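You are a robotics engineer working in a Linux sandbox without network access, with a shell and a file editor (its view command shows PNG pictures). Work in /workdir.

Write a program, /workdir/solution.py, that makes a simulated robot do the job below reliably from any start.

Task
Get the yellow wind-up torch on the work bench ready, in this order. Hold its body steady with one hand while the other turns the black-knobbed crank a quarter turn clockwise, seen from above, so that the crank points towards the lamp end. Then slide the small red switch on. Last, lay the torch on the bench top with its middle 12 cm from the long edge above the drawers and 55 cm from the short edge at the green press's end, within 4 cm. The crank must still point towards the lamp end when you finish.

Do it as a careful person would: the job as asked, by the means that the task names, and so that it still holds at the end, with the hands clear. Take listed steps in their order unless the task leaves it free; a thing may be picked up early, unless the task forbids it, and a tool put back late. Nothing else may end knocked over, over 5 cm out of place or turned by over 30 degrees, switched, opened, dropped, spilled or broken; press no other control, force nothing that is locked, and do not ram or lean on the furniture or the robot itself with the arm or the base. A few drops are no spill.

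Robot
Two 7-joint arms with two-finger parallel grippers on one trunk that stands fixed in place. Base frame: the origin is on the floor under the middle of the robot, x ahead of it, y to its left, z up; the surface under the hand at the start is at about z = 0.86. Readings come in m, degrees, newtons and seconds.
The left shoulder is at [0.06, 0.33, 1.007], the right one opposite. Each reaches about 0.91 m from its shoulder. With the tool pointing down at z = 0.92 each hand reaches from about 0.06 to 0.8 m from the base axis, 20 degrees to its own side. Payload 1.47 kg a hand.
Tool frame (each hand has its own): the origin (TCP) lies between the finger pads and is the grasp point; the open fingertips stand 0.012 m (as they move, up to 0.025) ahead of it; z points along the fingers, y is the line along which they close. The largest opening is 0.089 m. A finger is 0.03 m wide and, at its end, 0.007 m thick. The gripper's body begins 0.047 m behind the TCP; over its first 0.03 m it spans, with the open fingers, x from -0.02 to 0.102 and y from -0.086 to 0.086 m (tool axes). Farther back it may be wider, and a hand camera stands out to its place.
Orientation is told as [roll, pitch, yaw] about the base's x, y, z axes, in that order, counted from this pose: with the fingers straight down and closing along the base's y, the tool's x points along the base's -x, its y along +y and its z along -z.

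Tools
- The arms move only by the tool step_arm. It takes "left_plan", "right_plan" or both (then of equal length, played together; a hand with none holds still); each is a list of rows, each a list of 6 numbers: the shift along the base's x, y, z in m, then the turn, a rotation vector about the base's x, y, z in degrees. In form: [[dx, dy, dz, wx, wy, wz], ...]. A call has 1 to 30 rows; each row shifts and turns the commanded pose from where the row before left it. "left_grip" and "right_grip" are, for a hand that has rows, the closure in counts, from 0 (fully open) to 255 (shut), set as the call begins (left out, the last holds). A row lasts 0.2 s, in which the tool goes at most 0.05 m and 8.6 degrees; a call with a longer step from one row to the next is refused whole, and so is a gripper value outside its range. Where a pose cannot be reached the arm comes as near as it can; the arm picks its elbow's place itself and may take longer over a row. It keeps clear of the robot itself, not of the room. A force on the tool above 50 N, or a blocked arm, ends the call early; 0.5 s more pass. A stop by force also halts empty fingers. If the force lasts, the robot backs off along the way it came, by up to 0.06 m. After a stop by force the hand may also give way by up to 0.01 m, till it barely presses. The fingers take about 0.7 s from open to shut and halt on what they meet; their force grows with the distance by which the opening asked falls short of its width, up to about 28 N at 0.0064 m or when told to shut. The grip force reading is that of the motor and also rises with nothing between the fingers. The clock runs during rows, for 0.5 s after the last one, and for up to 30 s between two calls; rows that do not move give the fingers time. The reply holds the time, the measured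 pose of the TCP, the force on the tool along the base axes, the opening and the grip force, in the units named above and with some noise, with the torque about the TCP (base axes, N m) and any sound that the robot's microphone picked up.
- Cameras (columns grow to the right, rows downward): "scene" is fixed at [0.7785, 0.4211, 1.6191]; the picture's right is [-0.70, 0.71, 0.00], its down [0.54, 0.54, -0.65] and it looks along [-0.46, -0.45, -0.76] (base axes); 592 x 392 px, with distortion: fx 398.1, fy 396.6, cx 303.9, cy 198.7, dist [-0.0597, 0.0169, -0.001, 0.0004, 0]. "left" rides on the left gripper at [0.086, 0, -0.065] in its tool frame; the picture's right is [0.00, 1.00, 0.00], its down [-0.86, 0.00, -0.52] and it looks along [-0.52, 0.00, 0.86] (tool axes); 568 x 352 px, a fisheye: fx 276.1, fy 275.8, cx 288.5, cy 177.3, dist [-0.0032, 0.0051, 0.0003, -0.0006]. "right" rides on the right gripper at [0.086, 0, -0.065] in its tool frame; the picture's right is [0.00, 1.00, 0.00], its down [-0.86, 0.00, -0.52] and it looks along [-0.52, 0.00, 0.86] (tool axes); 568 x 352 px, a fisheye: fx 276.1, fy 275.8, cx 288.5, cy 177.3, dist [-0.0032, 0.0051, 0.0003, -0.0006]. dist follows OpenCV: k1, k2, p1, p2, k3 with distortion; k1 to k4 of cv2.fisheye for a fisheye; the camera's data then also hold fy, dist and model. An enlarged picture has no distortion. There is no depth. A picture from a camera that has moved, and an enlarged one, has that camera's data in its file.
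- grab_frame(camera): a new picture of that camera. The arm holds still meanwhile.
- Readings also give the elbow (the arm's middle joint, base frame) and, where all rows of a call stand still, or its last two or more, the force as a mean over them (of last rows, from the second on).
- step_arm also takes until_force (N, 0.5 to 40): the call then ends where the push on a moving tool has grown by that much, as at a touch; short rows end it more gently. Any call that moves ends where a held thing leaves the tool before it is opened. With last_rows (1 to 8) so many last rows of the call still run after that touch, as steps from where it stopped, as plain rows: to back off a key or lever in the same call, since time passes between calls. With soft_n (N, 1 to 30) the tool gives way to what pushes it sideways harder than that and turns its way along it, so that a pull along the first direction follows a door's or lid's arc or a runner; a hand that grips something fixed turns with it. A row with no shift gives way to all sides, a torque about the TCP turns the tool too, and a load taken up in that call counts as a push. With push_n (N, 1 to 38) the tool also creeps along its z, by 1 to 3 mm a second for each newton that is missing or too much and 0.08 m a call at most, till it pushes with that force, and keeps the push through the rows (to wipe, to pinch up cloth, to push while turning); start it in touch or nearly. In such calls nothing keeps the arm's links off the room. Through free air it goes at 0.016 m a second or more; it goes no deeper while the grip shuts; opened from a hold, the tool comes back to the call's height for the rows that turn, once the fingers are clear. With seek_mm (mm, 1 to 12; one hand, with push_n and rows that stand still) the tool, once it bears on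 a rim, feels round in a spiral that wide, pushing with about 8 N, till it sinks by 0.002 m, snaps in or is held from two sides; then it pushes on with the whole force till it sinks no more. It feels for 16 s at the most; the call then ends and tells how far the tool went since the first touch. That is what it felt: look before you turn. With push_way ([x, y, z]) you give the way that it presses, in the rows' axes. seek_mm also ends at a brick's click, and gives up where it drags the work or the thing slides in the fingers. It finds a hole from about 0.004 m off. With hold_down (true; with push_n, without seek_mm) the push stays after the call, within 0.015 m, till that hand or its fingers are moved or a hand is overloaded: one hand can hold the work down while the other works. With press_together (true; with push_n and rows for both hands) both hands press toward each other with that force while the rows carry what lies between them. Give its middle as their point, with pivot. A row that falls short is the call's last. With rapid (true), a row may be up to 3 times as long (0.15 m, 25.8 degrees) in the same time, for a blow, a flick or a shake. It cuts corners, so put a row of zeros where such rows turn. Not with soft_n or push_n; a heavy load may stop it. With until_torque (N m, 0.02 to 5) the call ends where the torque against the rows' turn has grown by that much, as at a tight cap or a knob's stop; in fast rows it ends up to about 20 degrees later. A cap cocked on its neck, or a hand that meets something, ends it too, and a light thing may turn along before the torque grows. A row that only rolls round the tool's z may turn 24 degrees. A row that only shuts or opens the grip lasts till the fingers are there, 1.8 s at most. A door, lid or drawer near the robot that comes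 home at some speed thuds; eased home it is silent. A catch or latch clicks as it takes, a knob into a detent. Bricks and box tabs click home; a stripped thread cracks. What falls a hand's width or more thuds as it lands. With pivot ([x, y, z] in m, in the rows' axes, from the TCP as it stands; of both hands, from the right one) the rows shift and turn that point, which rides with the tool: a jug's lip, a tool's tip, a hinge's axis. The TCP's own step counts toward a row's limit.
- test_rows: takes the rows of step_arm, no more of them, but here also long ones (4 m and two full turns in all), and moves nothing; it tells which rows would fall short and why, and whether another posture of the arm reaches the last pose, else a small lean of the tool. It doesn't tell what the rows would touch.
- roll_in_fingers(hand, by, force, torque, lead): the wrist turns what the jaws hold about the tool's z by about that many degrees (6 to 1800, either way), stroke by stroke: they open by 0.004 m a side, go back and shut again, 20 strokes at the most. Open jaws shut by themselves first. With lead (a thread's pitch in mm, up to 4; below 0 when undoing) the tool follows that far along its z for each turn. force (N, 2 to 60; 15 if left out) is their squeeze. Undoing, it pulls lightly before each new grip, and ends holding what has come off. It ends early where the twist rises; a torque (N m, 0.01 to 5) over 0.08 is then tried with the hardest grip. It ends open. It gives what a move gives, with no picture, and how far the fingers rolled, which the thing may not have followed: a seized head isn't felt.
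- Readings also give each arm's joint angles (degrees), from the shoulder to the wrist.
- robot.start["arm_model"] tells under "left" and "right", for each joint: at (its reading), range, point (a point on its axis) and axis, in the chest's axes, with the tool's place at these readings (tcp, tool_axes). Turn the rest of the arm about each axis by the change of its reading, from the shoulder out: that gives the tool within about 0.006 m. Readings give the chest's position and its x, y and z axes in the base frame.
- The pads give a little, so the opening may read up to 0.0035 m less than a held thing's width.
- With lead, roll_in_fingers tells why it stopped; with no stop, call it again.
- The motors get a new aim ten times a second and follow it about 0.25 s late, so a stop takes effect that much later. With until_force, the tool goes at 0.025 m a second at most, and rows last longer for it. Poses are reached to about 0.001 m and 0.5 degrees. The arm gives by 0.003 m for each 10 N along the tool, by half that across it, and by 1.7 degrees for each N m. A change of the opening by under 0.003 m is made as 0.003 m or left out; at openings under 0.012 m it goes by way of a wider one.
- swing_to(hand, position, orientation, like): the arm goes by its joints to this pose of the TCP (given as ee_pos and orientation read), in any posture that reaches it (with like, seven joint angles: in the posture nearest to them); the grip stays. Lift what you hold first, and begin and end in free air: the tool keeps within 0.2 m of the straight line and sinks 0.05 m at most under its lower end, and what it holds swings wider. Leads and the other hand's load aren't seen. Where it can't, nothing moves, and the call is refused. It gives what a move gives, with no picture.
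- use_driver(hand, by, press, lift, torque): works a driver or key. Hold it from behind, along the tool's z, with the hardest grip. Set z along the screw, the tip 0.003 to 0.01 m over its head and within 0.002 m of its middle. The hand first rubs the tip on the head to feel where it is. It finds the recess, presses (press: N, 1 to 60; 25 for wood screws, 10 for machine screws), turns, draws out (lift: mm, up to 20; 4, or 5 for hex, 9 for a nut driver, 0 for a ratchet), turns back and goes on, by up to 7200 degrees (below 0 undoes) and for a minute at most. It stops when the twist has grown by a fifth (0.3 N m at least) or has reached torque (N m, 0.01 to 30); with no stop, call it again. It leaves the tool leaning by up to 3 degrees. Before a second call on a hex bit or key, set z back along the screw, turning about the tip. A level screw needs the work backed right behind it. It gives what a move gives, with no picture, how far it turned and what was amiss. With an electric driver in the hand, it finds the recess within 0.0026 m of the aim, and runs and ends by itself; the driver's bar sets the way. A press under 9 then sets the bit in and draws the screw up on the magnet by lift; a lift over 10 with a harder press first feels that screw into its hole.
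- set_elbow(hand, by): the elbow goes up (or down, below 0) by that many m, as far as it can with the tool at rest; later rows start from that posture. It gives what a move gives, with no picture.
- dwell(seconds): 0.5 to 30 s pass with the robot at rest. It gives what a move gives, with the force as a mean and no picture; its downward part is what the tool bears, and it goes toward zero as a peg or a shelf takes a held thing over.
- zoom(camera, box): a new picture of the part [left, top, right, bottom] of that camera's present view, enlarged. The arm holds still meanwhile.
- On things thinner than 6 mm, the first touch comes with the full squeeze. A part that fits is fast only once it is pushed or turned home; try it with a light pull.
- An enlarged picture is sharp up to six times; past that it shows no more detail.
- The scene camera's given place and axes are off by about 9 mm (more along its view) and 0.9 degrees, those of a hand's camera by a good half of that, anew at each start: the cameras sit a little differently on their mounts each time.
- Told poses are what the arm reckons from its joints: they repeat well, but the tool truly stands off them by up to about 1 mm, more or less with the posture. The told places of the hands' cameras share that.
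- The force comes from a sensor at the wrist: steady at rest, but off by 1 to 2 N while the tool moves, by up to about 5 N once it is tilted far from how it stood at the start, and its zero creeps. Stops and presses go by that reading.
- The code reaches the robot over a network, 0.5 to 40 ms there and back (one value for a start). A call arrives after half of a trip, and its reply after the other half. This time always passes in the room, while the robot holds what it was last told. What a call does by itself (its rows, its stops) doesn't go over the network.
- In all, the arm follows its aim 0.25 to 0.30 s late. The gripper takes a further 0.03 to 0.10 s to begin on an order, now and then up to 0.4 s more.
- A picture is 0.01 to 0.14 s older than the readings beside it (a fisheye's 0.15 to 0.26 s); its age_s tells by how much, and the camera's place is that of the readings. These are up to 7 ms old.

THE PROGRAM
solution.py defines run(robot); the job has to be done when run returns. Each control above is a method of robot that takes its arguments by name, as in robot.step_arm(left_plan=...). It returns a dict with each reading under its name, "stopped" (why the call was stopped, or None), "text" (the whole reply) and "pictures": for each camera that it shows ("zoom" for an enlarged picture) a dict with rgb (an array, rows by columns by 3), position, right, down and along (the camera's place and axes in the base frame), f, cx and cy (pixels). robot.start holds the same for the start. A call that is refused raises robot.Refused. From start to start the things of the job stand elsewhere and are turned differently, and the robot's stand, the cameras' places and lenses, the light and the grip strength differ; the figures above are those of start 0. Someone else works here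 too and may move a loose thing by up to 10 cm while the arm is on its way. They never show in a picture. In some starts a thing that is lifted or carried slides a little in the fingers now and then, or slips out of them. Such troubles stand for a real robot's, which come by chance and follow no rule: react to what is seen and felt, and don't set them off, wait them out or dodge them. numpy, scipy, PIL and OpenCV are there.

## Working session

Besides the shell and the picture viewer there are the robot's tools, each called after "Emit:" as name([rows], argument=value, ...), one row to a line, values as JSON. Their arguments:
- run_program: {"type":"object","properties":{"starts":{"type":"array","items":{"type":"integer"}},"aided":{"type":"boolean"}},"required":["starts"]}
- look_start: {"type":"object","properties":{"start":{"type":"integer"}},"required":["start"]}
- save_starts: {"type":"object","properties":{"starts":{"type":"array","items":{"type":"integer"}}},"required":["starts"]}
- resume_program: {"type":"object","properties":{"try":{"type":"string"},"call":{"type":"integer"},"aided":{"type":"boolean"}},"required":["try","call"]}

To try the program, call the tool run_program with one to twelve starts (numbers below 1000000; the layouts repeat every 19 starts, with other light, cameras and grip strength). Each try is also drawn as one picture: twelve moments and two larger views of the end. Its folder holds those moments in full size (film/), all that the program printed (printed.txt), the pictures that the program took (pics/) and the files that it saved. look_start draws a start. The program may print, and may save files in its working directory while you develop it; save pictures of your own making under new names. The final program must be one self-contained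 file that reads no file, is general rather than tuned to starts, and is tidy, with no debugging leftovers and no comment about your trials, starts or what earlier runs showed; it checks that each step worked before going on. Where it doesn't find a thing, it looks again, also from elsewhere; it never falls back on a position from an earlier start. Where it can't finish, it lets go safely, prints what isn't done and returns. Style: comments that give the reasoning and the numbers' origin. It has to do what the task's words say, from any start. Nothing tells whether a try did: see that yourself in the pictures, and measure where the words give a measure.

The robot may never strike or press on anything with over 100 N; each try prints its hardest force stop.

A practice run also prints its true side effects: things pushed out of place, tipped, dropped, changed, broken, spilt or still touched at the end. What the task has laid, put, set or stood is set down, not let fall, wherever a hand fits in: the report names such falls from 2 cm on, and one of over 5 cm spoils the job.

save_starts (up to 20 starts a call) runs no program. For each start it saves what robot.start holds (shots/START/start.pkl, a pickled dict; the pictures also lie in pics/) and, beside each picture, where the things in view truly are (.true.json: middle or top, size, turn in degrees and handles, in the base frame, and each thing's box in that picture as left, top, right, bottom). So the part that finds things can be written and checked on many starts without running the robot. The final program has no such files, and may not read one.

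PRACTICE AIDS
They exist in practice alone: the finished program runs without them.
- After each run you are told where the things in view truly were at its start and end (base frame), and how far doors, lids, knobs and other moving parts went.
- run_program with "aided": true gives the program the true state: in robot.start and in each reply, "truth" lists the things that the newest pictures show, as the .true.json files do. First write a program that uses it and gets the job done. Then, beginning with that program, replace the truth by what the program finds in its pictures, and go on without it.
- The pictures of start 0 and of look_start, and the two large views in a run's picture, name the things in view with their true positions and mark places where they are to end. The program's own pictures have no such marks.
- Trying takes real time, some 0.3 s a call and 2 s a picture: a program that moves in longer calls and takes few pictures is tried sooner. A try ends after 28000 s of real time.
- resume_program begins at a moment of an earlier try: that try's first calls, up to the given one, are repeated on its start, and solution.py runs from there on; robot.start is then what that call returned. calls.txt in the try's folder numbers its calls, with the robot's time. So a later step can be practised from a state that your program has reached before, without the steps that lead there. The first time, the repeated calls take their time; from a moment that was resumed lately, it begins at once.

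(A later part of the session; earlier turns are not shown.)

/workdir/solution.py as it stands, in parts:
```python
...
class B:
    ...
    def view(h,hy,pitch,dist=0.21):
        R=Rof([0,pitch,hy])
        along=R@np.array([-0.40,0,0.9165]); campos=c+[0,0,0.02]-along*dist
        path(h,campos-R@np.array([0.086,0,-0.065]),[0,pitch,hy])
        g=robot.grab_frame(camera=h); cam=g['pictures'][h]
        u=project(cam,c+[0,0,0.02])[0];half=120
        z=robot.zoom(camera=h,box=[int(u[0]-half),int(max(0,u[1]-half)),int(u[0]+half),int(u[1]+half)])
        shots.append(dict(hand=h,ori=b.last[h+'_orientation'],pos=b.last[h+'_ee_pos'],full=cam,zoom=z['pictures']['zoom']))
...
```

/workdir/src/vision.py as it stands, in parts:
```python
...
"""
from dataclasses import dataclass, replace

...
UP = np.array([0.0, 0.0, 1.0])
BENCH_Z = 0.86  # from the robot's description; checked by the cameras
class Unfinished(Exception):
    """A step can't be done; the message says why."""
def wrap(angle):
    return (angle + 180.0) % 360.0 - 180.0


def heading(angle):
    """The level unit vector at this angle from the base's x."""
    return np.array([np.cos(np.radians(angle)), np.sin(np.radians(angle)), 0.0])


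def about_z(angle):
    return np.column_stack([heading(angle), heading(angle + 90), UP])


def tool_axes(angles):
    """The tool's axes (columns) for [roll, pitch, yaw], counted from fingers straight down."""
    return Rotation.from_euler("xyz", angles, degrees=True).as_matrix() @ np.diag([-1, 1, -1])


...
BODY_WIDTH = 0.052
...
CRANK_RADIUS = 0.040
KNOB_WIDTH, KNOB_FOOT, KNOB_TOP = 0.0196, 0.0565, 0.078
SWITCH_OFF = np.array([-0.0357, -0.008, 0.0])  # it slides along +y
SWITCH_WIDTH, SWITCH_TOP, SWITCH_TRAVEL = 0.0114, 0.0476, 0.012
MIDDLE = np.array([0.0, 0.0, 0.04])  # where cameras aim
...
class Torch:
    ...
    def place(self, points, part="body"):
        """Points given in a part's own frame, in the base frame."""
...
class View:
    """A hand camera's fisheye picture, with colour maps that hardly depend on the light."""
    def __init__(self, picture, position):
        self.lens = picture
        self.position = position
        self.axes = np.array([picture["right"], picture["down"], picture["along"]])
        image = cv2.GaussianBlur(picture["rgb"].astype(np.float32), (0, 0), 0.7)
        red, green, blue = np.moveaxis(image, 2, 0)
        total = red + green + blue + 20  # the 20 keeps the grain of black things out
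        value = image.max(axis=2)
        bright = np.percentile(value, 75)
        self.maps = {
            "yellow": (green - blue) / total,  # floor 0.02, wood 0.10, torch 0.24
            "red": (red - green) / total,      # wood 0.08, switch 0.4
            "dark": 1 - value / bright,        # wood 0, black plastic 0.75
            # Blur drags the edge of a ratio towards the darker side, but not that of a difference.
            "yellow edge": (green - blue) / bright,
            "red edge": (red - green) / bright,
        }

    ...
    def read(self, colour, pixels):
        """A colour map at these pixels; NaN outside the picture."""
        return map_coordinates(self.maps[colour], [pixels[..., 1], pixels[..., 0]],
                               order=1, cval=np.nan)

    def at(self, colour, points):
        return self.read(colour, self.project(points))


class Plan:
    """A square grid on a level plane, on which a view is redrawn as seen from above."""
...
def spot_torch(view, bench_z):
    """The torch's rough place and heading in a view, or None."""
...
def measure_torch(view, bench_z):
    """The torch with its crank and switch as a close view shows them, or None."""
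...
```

View /workdir/view/starts.png

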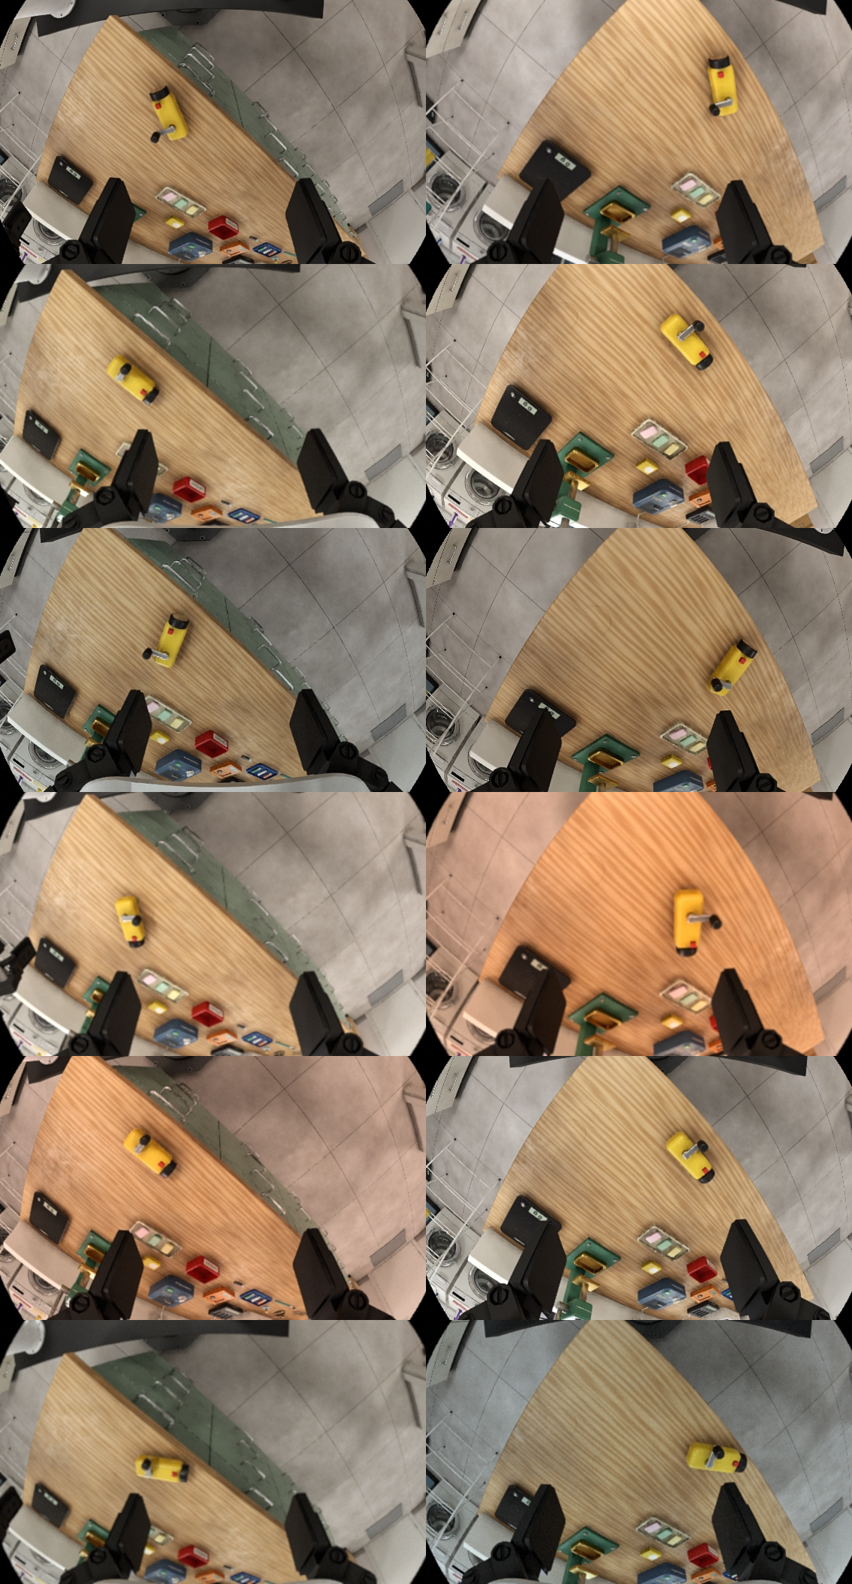

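```bash
cd /workdir && python3 - <<'E'
import re
s=open('src/vision.py').read()
s=s.replace('''            "dark": 1 - value / bright,        # wood 0, black plastic 0.75
''','''            "warm": (red - blue) / total,      # floor 0.04, wood 0.18
            "dark": 1 - value / bright,        # wood 0, black plastic 0.75
''')
open('src/vision.py','w').write(s)
E
cat > src/bench.py <<'E'


@dataclass(frozen=True)
class Bench:
    """The corner of the bench top at which the robot stands."""
    corner: np.ndarray
    along: np.ndarray   # along the long edge
    inward: np.ndarray  # along the short edge

    def point(self, from_short_edge, from_long_edge):
        return self.corner + from_short_edge * self.along + from_long_edge * self.inward

    def distances(self, point):
        """From the short edge and from the long edge."""
        return np.array([self.along, self.inward]) @ (point - self.corner)


def find_bench(view, inside):
    """The bench's near corner, from the outline of the wood round a point on it; or None.

    Drawers and press are on the robot's side and end: the other two edges are out of reach.
    """
    plan = Plan(inside, 0.7, 0.004)
    warm = view.at("warm", plan.points)
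    near = np.linalg.norm(plan.points - inside, axis=2) < 0.15
    # Half the step from wood to floor. The wood's own level takes out the colour cast.
    limit = np.nanpercentile(warm[near], 60) - 0.07
    wood = cv2.morphologyEx((warm > limit).astype(np.uint8), cv2.MORPH_OPEN, np.ones((3, 3), np.uint8))
    outlines = cv2.findContours(wood, cv2.RETR_EXTERNAL, cv2.CHAIN_APPROX_NONE)[0]
    if not outlines:
        return None
    columns, rows = max(outlines, key=cv2.contourArea)[:, 0].T
    # Where the picture or the grid ends is no edge of the bench.
    pictured = cv2.erode(np.isfinite(warm).astype(np.uint8), np.ones((5, 5), np.uint8), borderValue=0)
    rim = plan.points[rows, columns][pictured[rows, columns] > 0] - inside

    def edge(angle):
        """The most rim points on one line (8 mm wide) that faces this way, and its distance."""
        counts, bins = np.histogram(-rim @ heading(angle), np.arange(0, 0.7, 0.002))
        counts = np.convolve(counts, np.ones(4), "same")
        return counts.max(), bins[counts.argmax()]

    angle = max(np.arange(0, 360, 0.25), key=lambda a: edge(a)[0] * edge(a + 90)[0])
    (count_a, back_a), (count_b, back_b) = edge(angle), edge(angle + 90)
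    if min(count_a, count_b) * plan.cell < 0.12:
        return None
    first, second = heading(angle), heading(angle + 90)
    corner = inside - back_a * first - back_b * second

    def far_wood(bench):
        strip = [bench.point(u, v) for u in np.arange(0.9, 1.5, 0.02) for v in (0.03, 0.08, 0.13)]
        return np.mean(view.at("warm", np.array(strip)) > limit)

    # The bench is 0.7 m deep, so only beside the long edge is there wood beyond 0.9 m.
    wrong, bench = sorted([Bench(corner, first, second), Bench(corner, second, first)], key=far_wood)
    return bench if far_wood(bench) > far_wood(wrong) + 0.15 else None
E
cat > dev/t_bench.py <<'E'
import pickle,sys,time,json
exec(open('src/vision.py').read()+open('src/bench.py').read())
np.set_printoptions(precision=1,suppress=True,linewidth=170)
for n in range(59):
    s=pickle.load(open(f'shots/{n}/start.pkl','rb'))
    T={}
    for c in('scene','left','right'):
        for t in json.load(open(f'shots/{n}/pics/000_{c}.true.json'))['things']: T[t['name']]=t
    c=np.array(T['wind-up torch']['centre']);c[2]=0.86
    goal=np.array(T['bench top']['top'])+[-0.322,-0.315,0]
    out=[]
    for h in('left','right'):
        t0=time.process_time()
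        b=find_bench(View(s['pictures'][h],s['pictures'][h]['position']),c)
        out.append('none' if b is None else '%s %5.1f %.2fs'%(((b.point(.55,.12)-goal)*1000)@about_z(45),np.degrees(np.arctan2(b.along[1],b.along[0])),time.process_time()-t0))
    print(n,(goal[:2]*1000).round(),'|',' | '.join(out))
E
python3 dev/t_bench.py
```

```text
0 [636. 212.] | [-8.   0.9  0. ]  44.8 0.19s | [-0.1 -1.2  0. ]  44.8 0.20s
1 [636. 212.] | none | [-1.2 -7.   0. ]  44.5 0.19s
2 [636. 212.] | none | [13.6 -0.5  0. ]  45.5 0.17s
3 [601. 176.] | [10.  20.6  0. ]  44.5 0.17s | [ 8.1 -5.4  0. ]  45.0 0.17s
4 [636. 212.] | none | [11.2 -5.8  0. ]  44.8 0.18s
5 [672. 176.] | [ 5.4 16.1  0. ]  45.0 0.17s | [-3.2  0.4  0. ]  44.5 0.18s
6 [636. 212.] | [ 6.2 11.2  0. ]  45.5 0.17s | [ 4.5 -9.6  0. ]  45.0 0.18s
7 [636. 141.] | none | [  0.9 -13.5   0. ]  44.2 0.19s
8 [636. 141.] | [5.9 6.2 0. ]  45.5 0.17s | [ 9.5 -9.1  0. ]  44.8 0.18s
9 [636. 212.] | [9.1 1.5 0. ]  45.0 0.18s | [ 1.1 -4.5  0. ]  45.0 0.19s
10 [672. 247.] | [-0.6  1.   0. ]  45.0 0.18s | [ 1.4 -9.   0. ]  45.0 0.18s
11 [636. 212.] | [17.5  0.3  0. ]  44.8 0.17s | [  6.6 -14.8   0. ]  44.0 0.18s
12 [636. 212.] | [11.7 -4.8  0. ]  45.0 0.17s | [11.7 -0.8  0. ]  45.0 0.19s
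13 [601. 176.] | [0.8 3.9 0. ]  45.5 0.17s | [ 2.5 -7.2  0. ]  44.8 0.18s
14 [601. 176.] | none | [-0.4 -6.9  0. ]  44.5 0.18s
15 [636. 212.] | [10.2 -2.   0. ]  45.0 0.16s | [-7.8 -2.   0. ]  45.0 0.17s
16 [601. 176.] | [ 3.7 23.4  0. ]  45.2 0.17s | [5.8 5.4 0. ]  45.2 0.17s
17 [601. 176.] | [ 4.5 -1.6  0. ]  44.2 0.17s | [-3.7 -6.8  0. ]  45.0 0.17s
18 [636. 212.] | [-5.2 11.3  0. ]  44.5 0.18s | [3.2 6.7 0. ]  45.0 0.18s
19 [636. 212.] | [ 9.9 -3.2  0. ]  44.8 0.17s | [ 8.5 -7.4  0. ]  45.5 0.18s
20 [636. 212.] | [-3.2 17.1  0. ]  45.0 0.17s | [ 4.8 -0.9  0. ]  45.0 0.18s
21 [636. 212.] | none | [-0.4 -9.9  0. ]  44.5 0.18s
22 [601. 176.] | [14.1 22.6  0. ]  45.0 0.18s | [15.9  1.6  0. ]  44.8 0.18s
23 [636. 212.] | none | [-0.6 -8.9  0. ]  44.5 0.19s
24 [672. 176.] | [13.2 21.2  0. ]  44.8 0.18s | [ -0.9 -10.7   0. ]  44.8 0.19s
25 [636. 212.] | none | [ 2.7 -6.4  0. ]  44.5 0.13s
26 [636. 141.] | none | [1.4 3.8 0. ]  45.2 0.13s
27 [636. 141.] | [19.7  4.6  0. ]  45.0 0.12s | [ 3.7 -1.4  0. ]  45.0 0.13s
28 [636. 212.] | none | [  3.1 -12.5   0. ]  45.0 0.13s
29 [672. 247.] | [-0.6 -1.   0. ]  45.0 0.12s | [-2.5 -2.8  0. ]  44.8 0.13s
30 [636. 212.] | [9.5 0.4 0. ]  44.8 0.12s | [ -2.2 -11.9   0. ]  45.0 0.13s
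31 [636. 212.] | [-6.  -3.6  0. ]  44.5 0.12s | [ 3.8 -6.2  0. ]  44.8 0.14s
32 [601. 176.] | [0.5 1.1 0. ]  44.5 0.12s | [0.7 2.2 0. ]  45.2 0.12s
33 [601. 176.] | none | [ 5.7 -7.3  0. ]  45.0 0.13s
34 [636. 212.] | [6.4 4.1 0. ]  44.8 0.12s | [-7.8  4.   0. ]  45.0 0.12s
35 [601. 176.] | none | [-6.7 -4.9  0. ]  44.5 0.13s
36 [601. 176.] | [ 2.4 -2.4  0. ]  44.8 0.12s | [ 2.3 -6.8  0. ]  45.0 0.12s
37 [636. 212.] | [-6.8 22.7  0. ]  45.0 0.13s | [ 3.2 -5.3  0. ]  45.0 0.13s
38 [636. 212.] | none | [ 1.7 -6.4  0. ]  44.5 0.13sTraceback (most recent call last):
  File "/workdir/dev/t_bench.py", line 10, in <module>
    goal=np.array(T['bench top']['top'])+[-0.322,-0.315,0]
                  ~^^^^^^^^^^^^^
KeyError: 'bench top'
```

```bash
cd /workdir && cat > src/motion.py <<'E'


# ---------------------------------------------------------------------------- moving

FULL_OPENING = 0.0888
TIPS_AHEAD = 0.025  # of the TCP, with the fingers shut or nearly
# What a row may shift and turn. The robot allows 0.05 m and 8.6 degrees.
BRISK, STEADY, CREEP = (0.04, 7.5), (0.015, 5.0), (0.0015, 2.0)


class Hand:
    """One arm, moved along straight lines, with the camera that rides on it."""

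    def __init__(self, robot, side, readings):
        self.robot, self.side, self.readings = robot, side, readings
        # The last joint's travel is centred on this yaw before the robot and spans 350 degrees.
        self.mid_yaw = 135.0 if side == "left" else -135.0
        self.mount = self.axes.T @ (robot.start["pictures"][side]["position"] - self.pos)

    @property
    def pos(self):
        return np.array(self.readings[self.side + "_ee_pos"])

    @property
    def angles(self):
        roll, pitch, yaw = self.readings[self.side + "_orientation"]
        return np.array([roll, pitch, self.unwound(yaw)])

    @property
    def axes(self):
        return tool_axes(self.angles)

    @property
    def width(self):
        return self.readings[self.side + "_width"]

    def unwound(self, yaw):
        """The same heading, counted so that the wrist never turns through its stop."""
        return self.mid_yaw + wrap(yaw - self.mid_yaw)

    def step(self, rows, **options):
        """Play rows, 30 to a call. Gives the reason if they were cut short."""
        for first in range(0, len(rows), 30):
            reply = self.robot.step_arm(**{self.side + "_plan": rows[first:first + 30]}, **options)
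            self.readings.update(reply)
            if reply["stopped"]:
                return reply["stopped"]
        return None

    def follow(self, poses, **options):
        """Go through these (position, angles), a row for each."""
        rows, last_pos, last_axes = [], self.pos, self.axes
        for pos, angles in poses:
            axes = tool_axes(angles)
            turn = Rotation.from_matrix(axes @ last_axes.T).as_rotvec(degrees=True)
            rows.append([*(pos - last_pos).tolist(), *turn.tolist()])
            last_pos, last_axes = pos, axes
        return self.step(rows, **options)

    def move(self, pos, angles=None, pace=BRISK, **options):
        start, start_angles = self.pos, self.angles
        shift = pos - start
        turn = np.zeros(3) if angles is None else [*angles[:2], self.unwound(angles[2])] - start_angles
        count = int(max(np.linalg.norm(shift) / pace[0], np.linalg.norm(turn) / pace[1])) + 1
        shares = np.arange(1, count + 1) / count
        return self.follow([(start + s * shift, start_angles + s * turn) for s in shares], **options)

    def reach(self, pos, angles):
        """Go exactly to a pose in free air. Tells whether the hand got there."""
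        for _ in range(3):
            if self.move(pos, angles):
                return False
            twist = Rotation.from_matrix(self.axes @ tool_axes(angles).T).magnitude()
            if np.linalg.norm(self.pos - pos) < 0.001 and np.degrees(twist) < 1.0:
                return True
        return False

    def back_off(self, distance):
        """Draw the fingers straight back."""
        self.move(self.pos - distance * self.axes[:, 2], pace=STEADY)

    def grip(self, opening):
        counts = round(255 * (1 - opening / FULL_OPENING))
        self.step([[0.0] * 6] * 2, **{self.side + "_grip": counts})

    def park(self):
        """Stand high on the hand's own side, out of the other's way."""
        side = np.sign(self.mid_yaw)
        self.move(np.array([0.3, 0.45 * side, 1.17]), [0, 0, self.mid_yaw])

    def look(self):
        """A view taken at rest: the picture is a quarter second older than the readings."""
        for _ in range(4):
            before = self.pos
            self.readings.update(self.robot.dwell(seconds=0.5))
            if np.linalg.norm(self.pos - before) < 0.0005:
                break
        picture = self.robot.grab_frame(camera=self.side)["pictures"][self.side]
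        return View(picture, self.pos + self.axes @ self.mount)
E
cat > src/job.py <<'E'


# ---------------------------------------------------------------------------- the job

FROM_SHORT_EDGE, FROM_LONG_EDGE = 0.55, 0.12
TRIES = 4

# Both arms have reach to spare here, the right one even when it leans away from the robot.
WORK_SPOT, WORK_YAW = np.array([0.40, -0.04, 0.0]), 90.0

# Where the TCP goes on the torch. From above: between switch and crank, the palm 7 mm over
# the knob. On the tail: leaning 60 degrees, which leaves the top free; the fingers then pass
# 12 mm under the crank and end 6 mm over the bench.
TOP_GRIP = np.array([-0.010, 0.0, 0.038])
TAIL_GRIP, TAIL_LEAN = np.array([0.057, 0.0, 0.031]), 60.0
LIFT = 0.018  # enough to clear the bench, and little to fall if the torch slips


class Job:
    def __init__(self, robot):
        self.robot = robot
        readings = dict(robot.start)
        self.left, self.right = Hand(robot, "left", readings), Hand(robot, "right", readings)
        self.bench_z = BENCH_Z
        self.torch = self.bench = None
        self.shares = None

    # ------------------------------------------------------------------------ finding

    def overviews(self, hand):
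        """Views from high up, ahead of the robot and to both sides."""
        for x, y, yaw in ((0.35, 0.0, 0), (0.30, -0.15, 0), (0.35, 0.15, 40), (0.45, 0.0, hand.mid_yaw)):
            hand.move(np.array([*hand.pos[:2], max(hand.pos[2], self.bench_z + 0.2)]))
            hand.move(np.array([x, y, self.bench_z + 0.36]), [0, 0, yaw])
            yield hand.look()

    def find_scene(self):
        """Find the torch roughly, and the bench's corner."""
        pictures = [self.robot.start["pictures"][side] for side in ("right", "left")]
        self.right.park()
        for view in chain((View(p, p["position"]) for p in pictures), self.overviews(self.left)):
            self.torch = spot_torch(view, self.bench_z) or self.torch
            if self.torch:
                self.bench = find_bench(view, self.torch.pos)
            if self.bench:
                return
        raise Unfinished("I can't find the " + ("bench's edges" if self.torch else "torch"))

    def search(self, hand):
        """Find the torch again after it has gone from where it was."""
        for view in self.overviews(hand):
            torch = spot_torch(view, self.bench_z)
            if torch:
                self.torch = replace(self.torch, pos=torch.pos, yaw=torch.yaw)
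                return
        raise Unfinished("I have lost sight of the torch")

    def observe(self, hand, yaw, pitch=0.0, aim=MIDDLE, gap=0.125):
        """Measure the torch with the fingers pointing at a point of it, a gap away.

        Follows the torch if it isn't where it was. Gives it as seen; self.torch gets it with
        the bench's height.
        """
        angles = [0, pitch, yaw]
        for _ in range(TRIES):
            expected = self.torch
            hand.move(expected.place(aim) - gap * tool_axes(angles)[:, 2], angles)
            seen, self.shares = measure_torch(hand.look(), self.bench_z)
            if seen is None or self.shares["body"] < 0.6:
                self.search(hand)
                continue
            self.torch = replace(seen, pos=np.array([*seen.pos[:2], self.bench_z]))
            if np.linalg.norm(self.torch.pos - expected.pos) < 0.025:
                return seen
        raise Unfinished("I can't get a clear view of the torch")

    def calibrate(self, hand, stances):
        """Find where the camera truly sits on the hand, from views all round the torch.

        An error of the mount turns with the hand while the torch stays, so least squares
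        tell the two apart. Views that disagree mean that the torch was moved meanwhile.
        """
        for _ in range(TRIES):
            rows, seen = [], []
            for yaw, pitch in stances:
                seen.append(self.observe(hand, yaw, pitch).pos)
                rows.append(np.hstack([np.eye(3), -hand.axes]))
            rows, seen = np.vstack(rows), np.concatenate(seen)
            # The views give the bench's height to 3 mm; the told one is better if it agrees.
            height = np.linalg.lstsq(rows, seen, rcond=None)[0][2]
            height = BENCH_Z if abs(height - BENCH_Z) < 0.008 else height
            rows, seen = np.delete(rows, 2, axis=1), seen - rows[:, 2] * height
            fit = np.linalg.lstsq(rows, seen, rcond=None)[0]
            if np.abs(rows @ fit - seen).max() < 0.003:
                hand.mount = hand.mount + fit[2:]
                self.bench_z = height
                self.torch = replace(self.torch, pos=np.array([*fit[:2], height]))
                return
            stances = stances[::-1]
        raise Unfinished("the views of the torch don't agree")

    # ------------------------------------------------------------------------ holding

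    def grasp(self, point, lean, gap, flip=0):
        """One try at shutting the left hand on the body; flip turns the hand end for end."""
        hand, expected = self.left, self.torch
        self.observe(hand, expected.yaw + flip, lean, point, gap)
        if abs(wrap(self.torch.yaw - expected.yaw)) > 15:
            return False
        target, angles = self.torch.place(point), [0, lean, self.torch.yaw + flip]
        above = target - gap * tool_axes(angles)[:, 2]
        if not hand.reach(above, angles):
            return False
        if not hand.move(target, angles, STEADY, until_force=6):
            # A last look between the open fingers: someone may have moved it on the way in.
            seen, shares = fit_outline(hand.look(), self.torch, (4, 2.5, 1.5))
            if shares["body"] > 0.5 and np.linalg.norm(seen.pos - self.torch.pos) < 0.005:
                hand.grip(0)
                if self.holding():
                    return True
                hand.grip(FULL_OPENING)
        hand.move(above, pace=STEADY)
        return False

    def holding(self):
        """The pads give by up to 3.5 mm, so the opening reads that much less."""
        return -0.005 < self.left.width - BODY_WIDTH < 0.003

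    def release(self):
        self.left.grip(FULL_OPENING)
        self.left.back_off(0.07)

    def carry(self, goal, yaw, within):
        """Bring the torch's middle to a place on the bench, and see that it lies there."""
        hand = self.left

        def strain(flip):
            """How near the wrist comes to its stop, at taking and at laying down."""
            return max(abs(wrap(end + flip - hand.mid_yaw)) for end in (self.torch.yaw, yaw))

        for _ in range(2 * TRIES):
            flip = min((0, 180), key=strain)
            if not self.grasp(TOP_GRIP, 0, 0.065, flip):
                continue
            target = Torch(np.array([*goal[:2], self.bench_z]), yaw).place(TOP_GRIP)
            # A call ends by itself if the torch leaves the fingers.
            if not hand.move(hand.pos + LIFT * UP, pace=(0.005, 2)) and self.holding():
                hand.move(target + LIFT * UP, [0, 0, yaw + flip], STEADY)
            self.set_down()
            lies = hand.angles[2] - flip
            self.torch = replace(self.torch, yaw=wrap(lies),
                                 pos=np.array([*(hand.pos - about_z(lies) @ TOP_GRIP)[:2], self.bench_z]))
            self.release()
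            self.observe(hand, self.torch.yaw + flip)
            if np.linalg.norm((self.torch.pos - goal)[:2]) < within and abs(wrap(self.torch.yaw - yaw)) < 10:
                return
        raise Unfinished("I can't carry the torch")

    def set_down(self):
        """Lower what the left hand holds till the bench bears it."""
        if self.holding():
            low = np.array([*self.left.pos[:2], self.bench_z + TOP_GRIP[2] - 0.004])
            self.left.move(low, pace=CREEP, until_force=4)

    def hold_tail(self):
        for _ in range(TRIES):
            if self.grasp(TAIL_GRIP, TAIL_LEAN, 0.09):
                return
        raise Unfinished("I can't take hold of the torch's tail")

    # ------------------------------------------------------------------------ crank and switch

    def knob_pose(self, crank):
        """The right hand's pose on the knob: pads across its way, leaning outward."""
        angles = [0, -25, self.right.unwound(self.torch.yaw + crank)]
        tips = replace(self.torch, crank=crank).place([CRANK_RADIUS, 0, KNOB_FOOT + 0.006], "knob")
        return tips - TIPS_AHEAD * tool_axes(angles)[:, 2], angles

    def turn_crank(self):
        hand = self.right
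        crank = self.torch.crank
        self.observe(hand, self.torch.yaw, -10)
        for _ in range(TRIES):
            pos, angles = self.knob_pose(crank)
            hand.grip(KNOB_WIDTH + 0.016)
            above = pos - 0.03 * tool_axes(angles)[:, 2]
            hand.move(above + 0.06 * UP, angles)
            if hand.reach(above, angles) and not hand.move(pos, angles, STEADY, until_force=6):
                hand.grip(0)
                if abs(hand.width - KNOB_WIDTH) < 0.005:
                    arc = np.linspace(crank, 0, int(abs(crank) / 4) + 2)[1:]
                    hand.follow([self.knob_pose(angle) for angle in arc])
                hand.grip(KNOB_WIDTH + 0.016)
            hand.back_off(0.04)
            hand.grip(FULL_OPENING)
            self.observe(hand, self.torch.yaw, -10)
            crank = self.torch.crank
            if abs(crank) < 4:
                return
        raise Unfinished("the crank doesn't come to point at the lamp")

    def switch_pose(self, across):
        angles = [15, 0, self.torch.yaw + 90]
        tips = self.torch.place([SWITCH_OFF[0] - 0.001, across - 0.0155, 0.044])
        return tips - TIPS_AHEAD * tool_axes(angles)[:, 2], angles

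    def slide_switch(self):
        hand = self.right
        for _ in range(TRIES):
            face = SWITCH_OFF[1] - SWITCH_WIDTH / 2
            pos, angles = self.switch_pose(face - 0.006)
            hand.grip(0)
            above = pos - 0.03 * tool_axes(angles)[:, 2]
            hand.move(above + 0.06 * UP, angles)
            if hand.reach(above, angles) and not hand.move(pos, angles, STEADY, until_force=6):
                for k in range(10):
                    hand.move(self.switch_pose(face - 0.004 + 0.002 * k)[0], angles, CREEP)
                hand.move(pos, angles, STEADY)
            hand.back_off(0.06)
            hand.grip(FULL_OPENING)
            self.observe(hand, self.torch.yaw, -10)
            if self.torch.slide > SWITCH_TRAVEL - 0.002:
                return
        raise Unfinished("the switch doesn't slide on")

    def do(self):
        self.find_scene()
        self.calibrate(self.left, [(0, 0), (90, 30), (180, 0)])
        u, v = self.bench.distances(WORK_SPOT)
        self.carry(self.bench.point(max(u, 0.15), np.clip(v, 0.10, 0.18)), WORK_YAW, 0.02)
        self.left.park()
        self.calibrate(self.right, [(-90, 30), (-180, 0), (-270, 0)])
        self.right.park()
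        self.hold_tail()
        self.turn_crank()
        self.slide_switch()
        self.right.park()
        self.release()
        along = np.degrees(np.arctan2(self.bench.along[1], self.bench.along[0]))
        self.carry(self.bench.point(FROM_SHORT_EDGE, FROM_LONG_EDGE), along, 0.01)
        self.left.park()


def run(robot):
    try:
        Job(robot).do()
    except Unfinished as why:
        print("Not done:", why)
E
sed -i 's/^from dataclasses import dataclass, replace/from dataclasses import dataclass, replace\nfrom itertools import chain/' src/vision.py
cat > dev/logwrap.py <<'E'


# ======================= development logging (not part of the solution) =======================
import pickle as _pickle, inspect as _inspect, time as _time
np.set_printoptions(precision=4, suppress=True, linewidth=200)
_log = open("log.txt", "w")
def _say(*a): print(*a, file=_log, flush=True)
_TRUE = {}
def _truth(r):
    for t in r.get("truth") or []: _TRUE[t["name"]] = t
def _where():
    return "/".join(f.function for f in _inspect.stack()[2:9][::-1] if f.filename == _where.__code__.co_filename and not f.function.startswith("_") and f.function not in ("run", "do", "step", "follow", "call"))
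class _Proxy:
    def __init__(s, r): s.r = r; s.start = r.start; s.Refused = r.Refused; s.n = 0; _truth(r.start)
    def __getattr__(s, name):
        def call(**kw):
            r = getattr(s.r, name)(**kw); s.n += 1; _truth(r)
            if name in ("step_arm", "swing_to", "set_elbow"):
                h = kw.get("hand") or ("left" if "left_plan" in kw else "right"); o = "right" if h == "left" else "left"
                opt = {k: v for k, v in kw.items() if not k.endswith("_plan")}
                _say(s.n, "%.1f" % r["time_s"], _where(), h[0], len(kw.get(h + "_plan", [])), opt or "", r[h + "_ee_pos"], r[h + "_orientation"], "F", r[h + "_ft_force"], "w", r[h + "_width"], "q", [round(x) for x in r[h + "_joint angles"]],
                     "| oF", r[o + "_ft_force"], "oT", r[o + "_wrist_torque"], "ow", r[o + "_width"], "STOP " + str(r["stopped"]) if r["stopped"] else "")
                extra = [l for l in r["text"].splitlines() if not l.startswith(("left_", "right_", "time_s", "chest", "truth"))]
                if extra: _say("      TEXT", " / ".join(extra)[:300])
            elif name == "grab_frame": _say(s.n, _where(), "picture", kw)
            return r
        return call
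_VIEWS = []
_fit = fit_outline
def fit_outline(view, torch, reaches):
    t, sh = _fit(view, torch, reaches)
    if reaches[-1] < 2:
        T = _TRUE.get("wind-up torch")
        _say("      SEEN", t.pos, "yaw %.1f crank %.1f slide %.1f" % (t.yaw, t.crank, t.slide * 1000), {k: round(float(x), 2) for k, x in sh.items()},
             *(["TRUE", T["centre"], T["yaw"], _TRUE["torch crank"]["now"], _TRUE["torch switch"]["now"]] if T else []))
    return t, sh
_View = View
class View(_View):
    def __init__(s, picture, position):
        _View.__init__(s, picture, position); _VIEWS.append((picture, position, _where(), {k: dict(v) for k, v in _TRUE.items()}))
_run = run
def run(robot):
    try: _run(_Proxy(robot))
    finally: _pickle.dump(_VIEWS, open("views.pkl", "wb"))
E
cat > build.sh <<'E'
#!/bin/bash
# build.sh [dev]
cd /workdir
cat src/vision.py src/bench.py src/motion.py src/job.py > solution.py
[ "$1" = dev ] && cat dev/logwrap.py >> solution.py
python3 -c "import ast;ast.parse(open('/workdir/solution.py').read())" && wc -l solution.py
E
chmod +x build.sh; ./build.sh dev
```

```text
746 solution.py
```

Emit:
run_program(starts=[0], aided=true)

```text
start 0: the program ran to its end; ended at 229 s after 138 calls; force stops 0; side effects: none; picture: runs/007_start0/film.png
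truly, at the start (base frame, m): wind-up torch middle [0.414, 0.041, 0.883], turned 18.0 degrees; torch crank middle [0.448, 0.025, 0.917], turned to 0.0 degrees (shut 0.0, open 360.0); torch switch middle [0.382, 0.022, 0.904], slid to -0.0 (shut 0.0, open 0.012); bench top top [0.958, 0.527, 0.86], turned 45.0 degrees
truly, at the end (base frame, m): wind-up torch middle [0.639, 0.213, 0.883], turned 45.0 degrees; torch crank middle [0.64, 0.215, 0.917], turned to 91.8 degrees (shut 0.0, open 360.0); torch switch middle [0.611, 0.191, 0.904], slid to 0.012 (shut 0.0, open 0.012); kitchen scale tare button middle [0.593, -0.388, 0.879], slid to -0.0 (shut 0.0, open 0.002)
truly, parts that move: torch crank turns from 0 (shut) to 360 (open) degrees: 0 at the start, -0.2 to 91.8 on the way, 91.8 at the end; torch switch slides from 0 (shut) to 12 (open) mm: -0 at the start, -0 to 12 on the way, 12 at the end; kitchen scale tare button slides from 0 (shut) to 2 (open) mm: -0 at the start, -0 to -0 on the way, -0 at the end; bench far right top drawer slides from 0 (shut) to 347 (open) mm: 0 at the start, 0 to 0 on the way, 0 at the end; press ram slides from 0 (shut) to 80 (open) mm: -0 at the start, -0 to -0 on the way, -0 at the end; print button slides from 0 (shut) to 3 (open) mm: -0 at the start, -0 to -0 on the way, -0 at the end; label word dial turns from -60 (shut) to 60 (open) degrees: -0 at the start, -0 to -0 on the way, -0 at the end
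```

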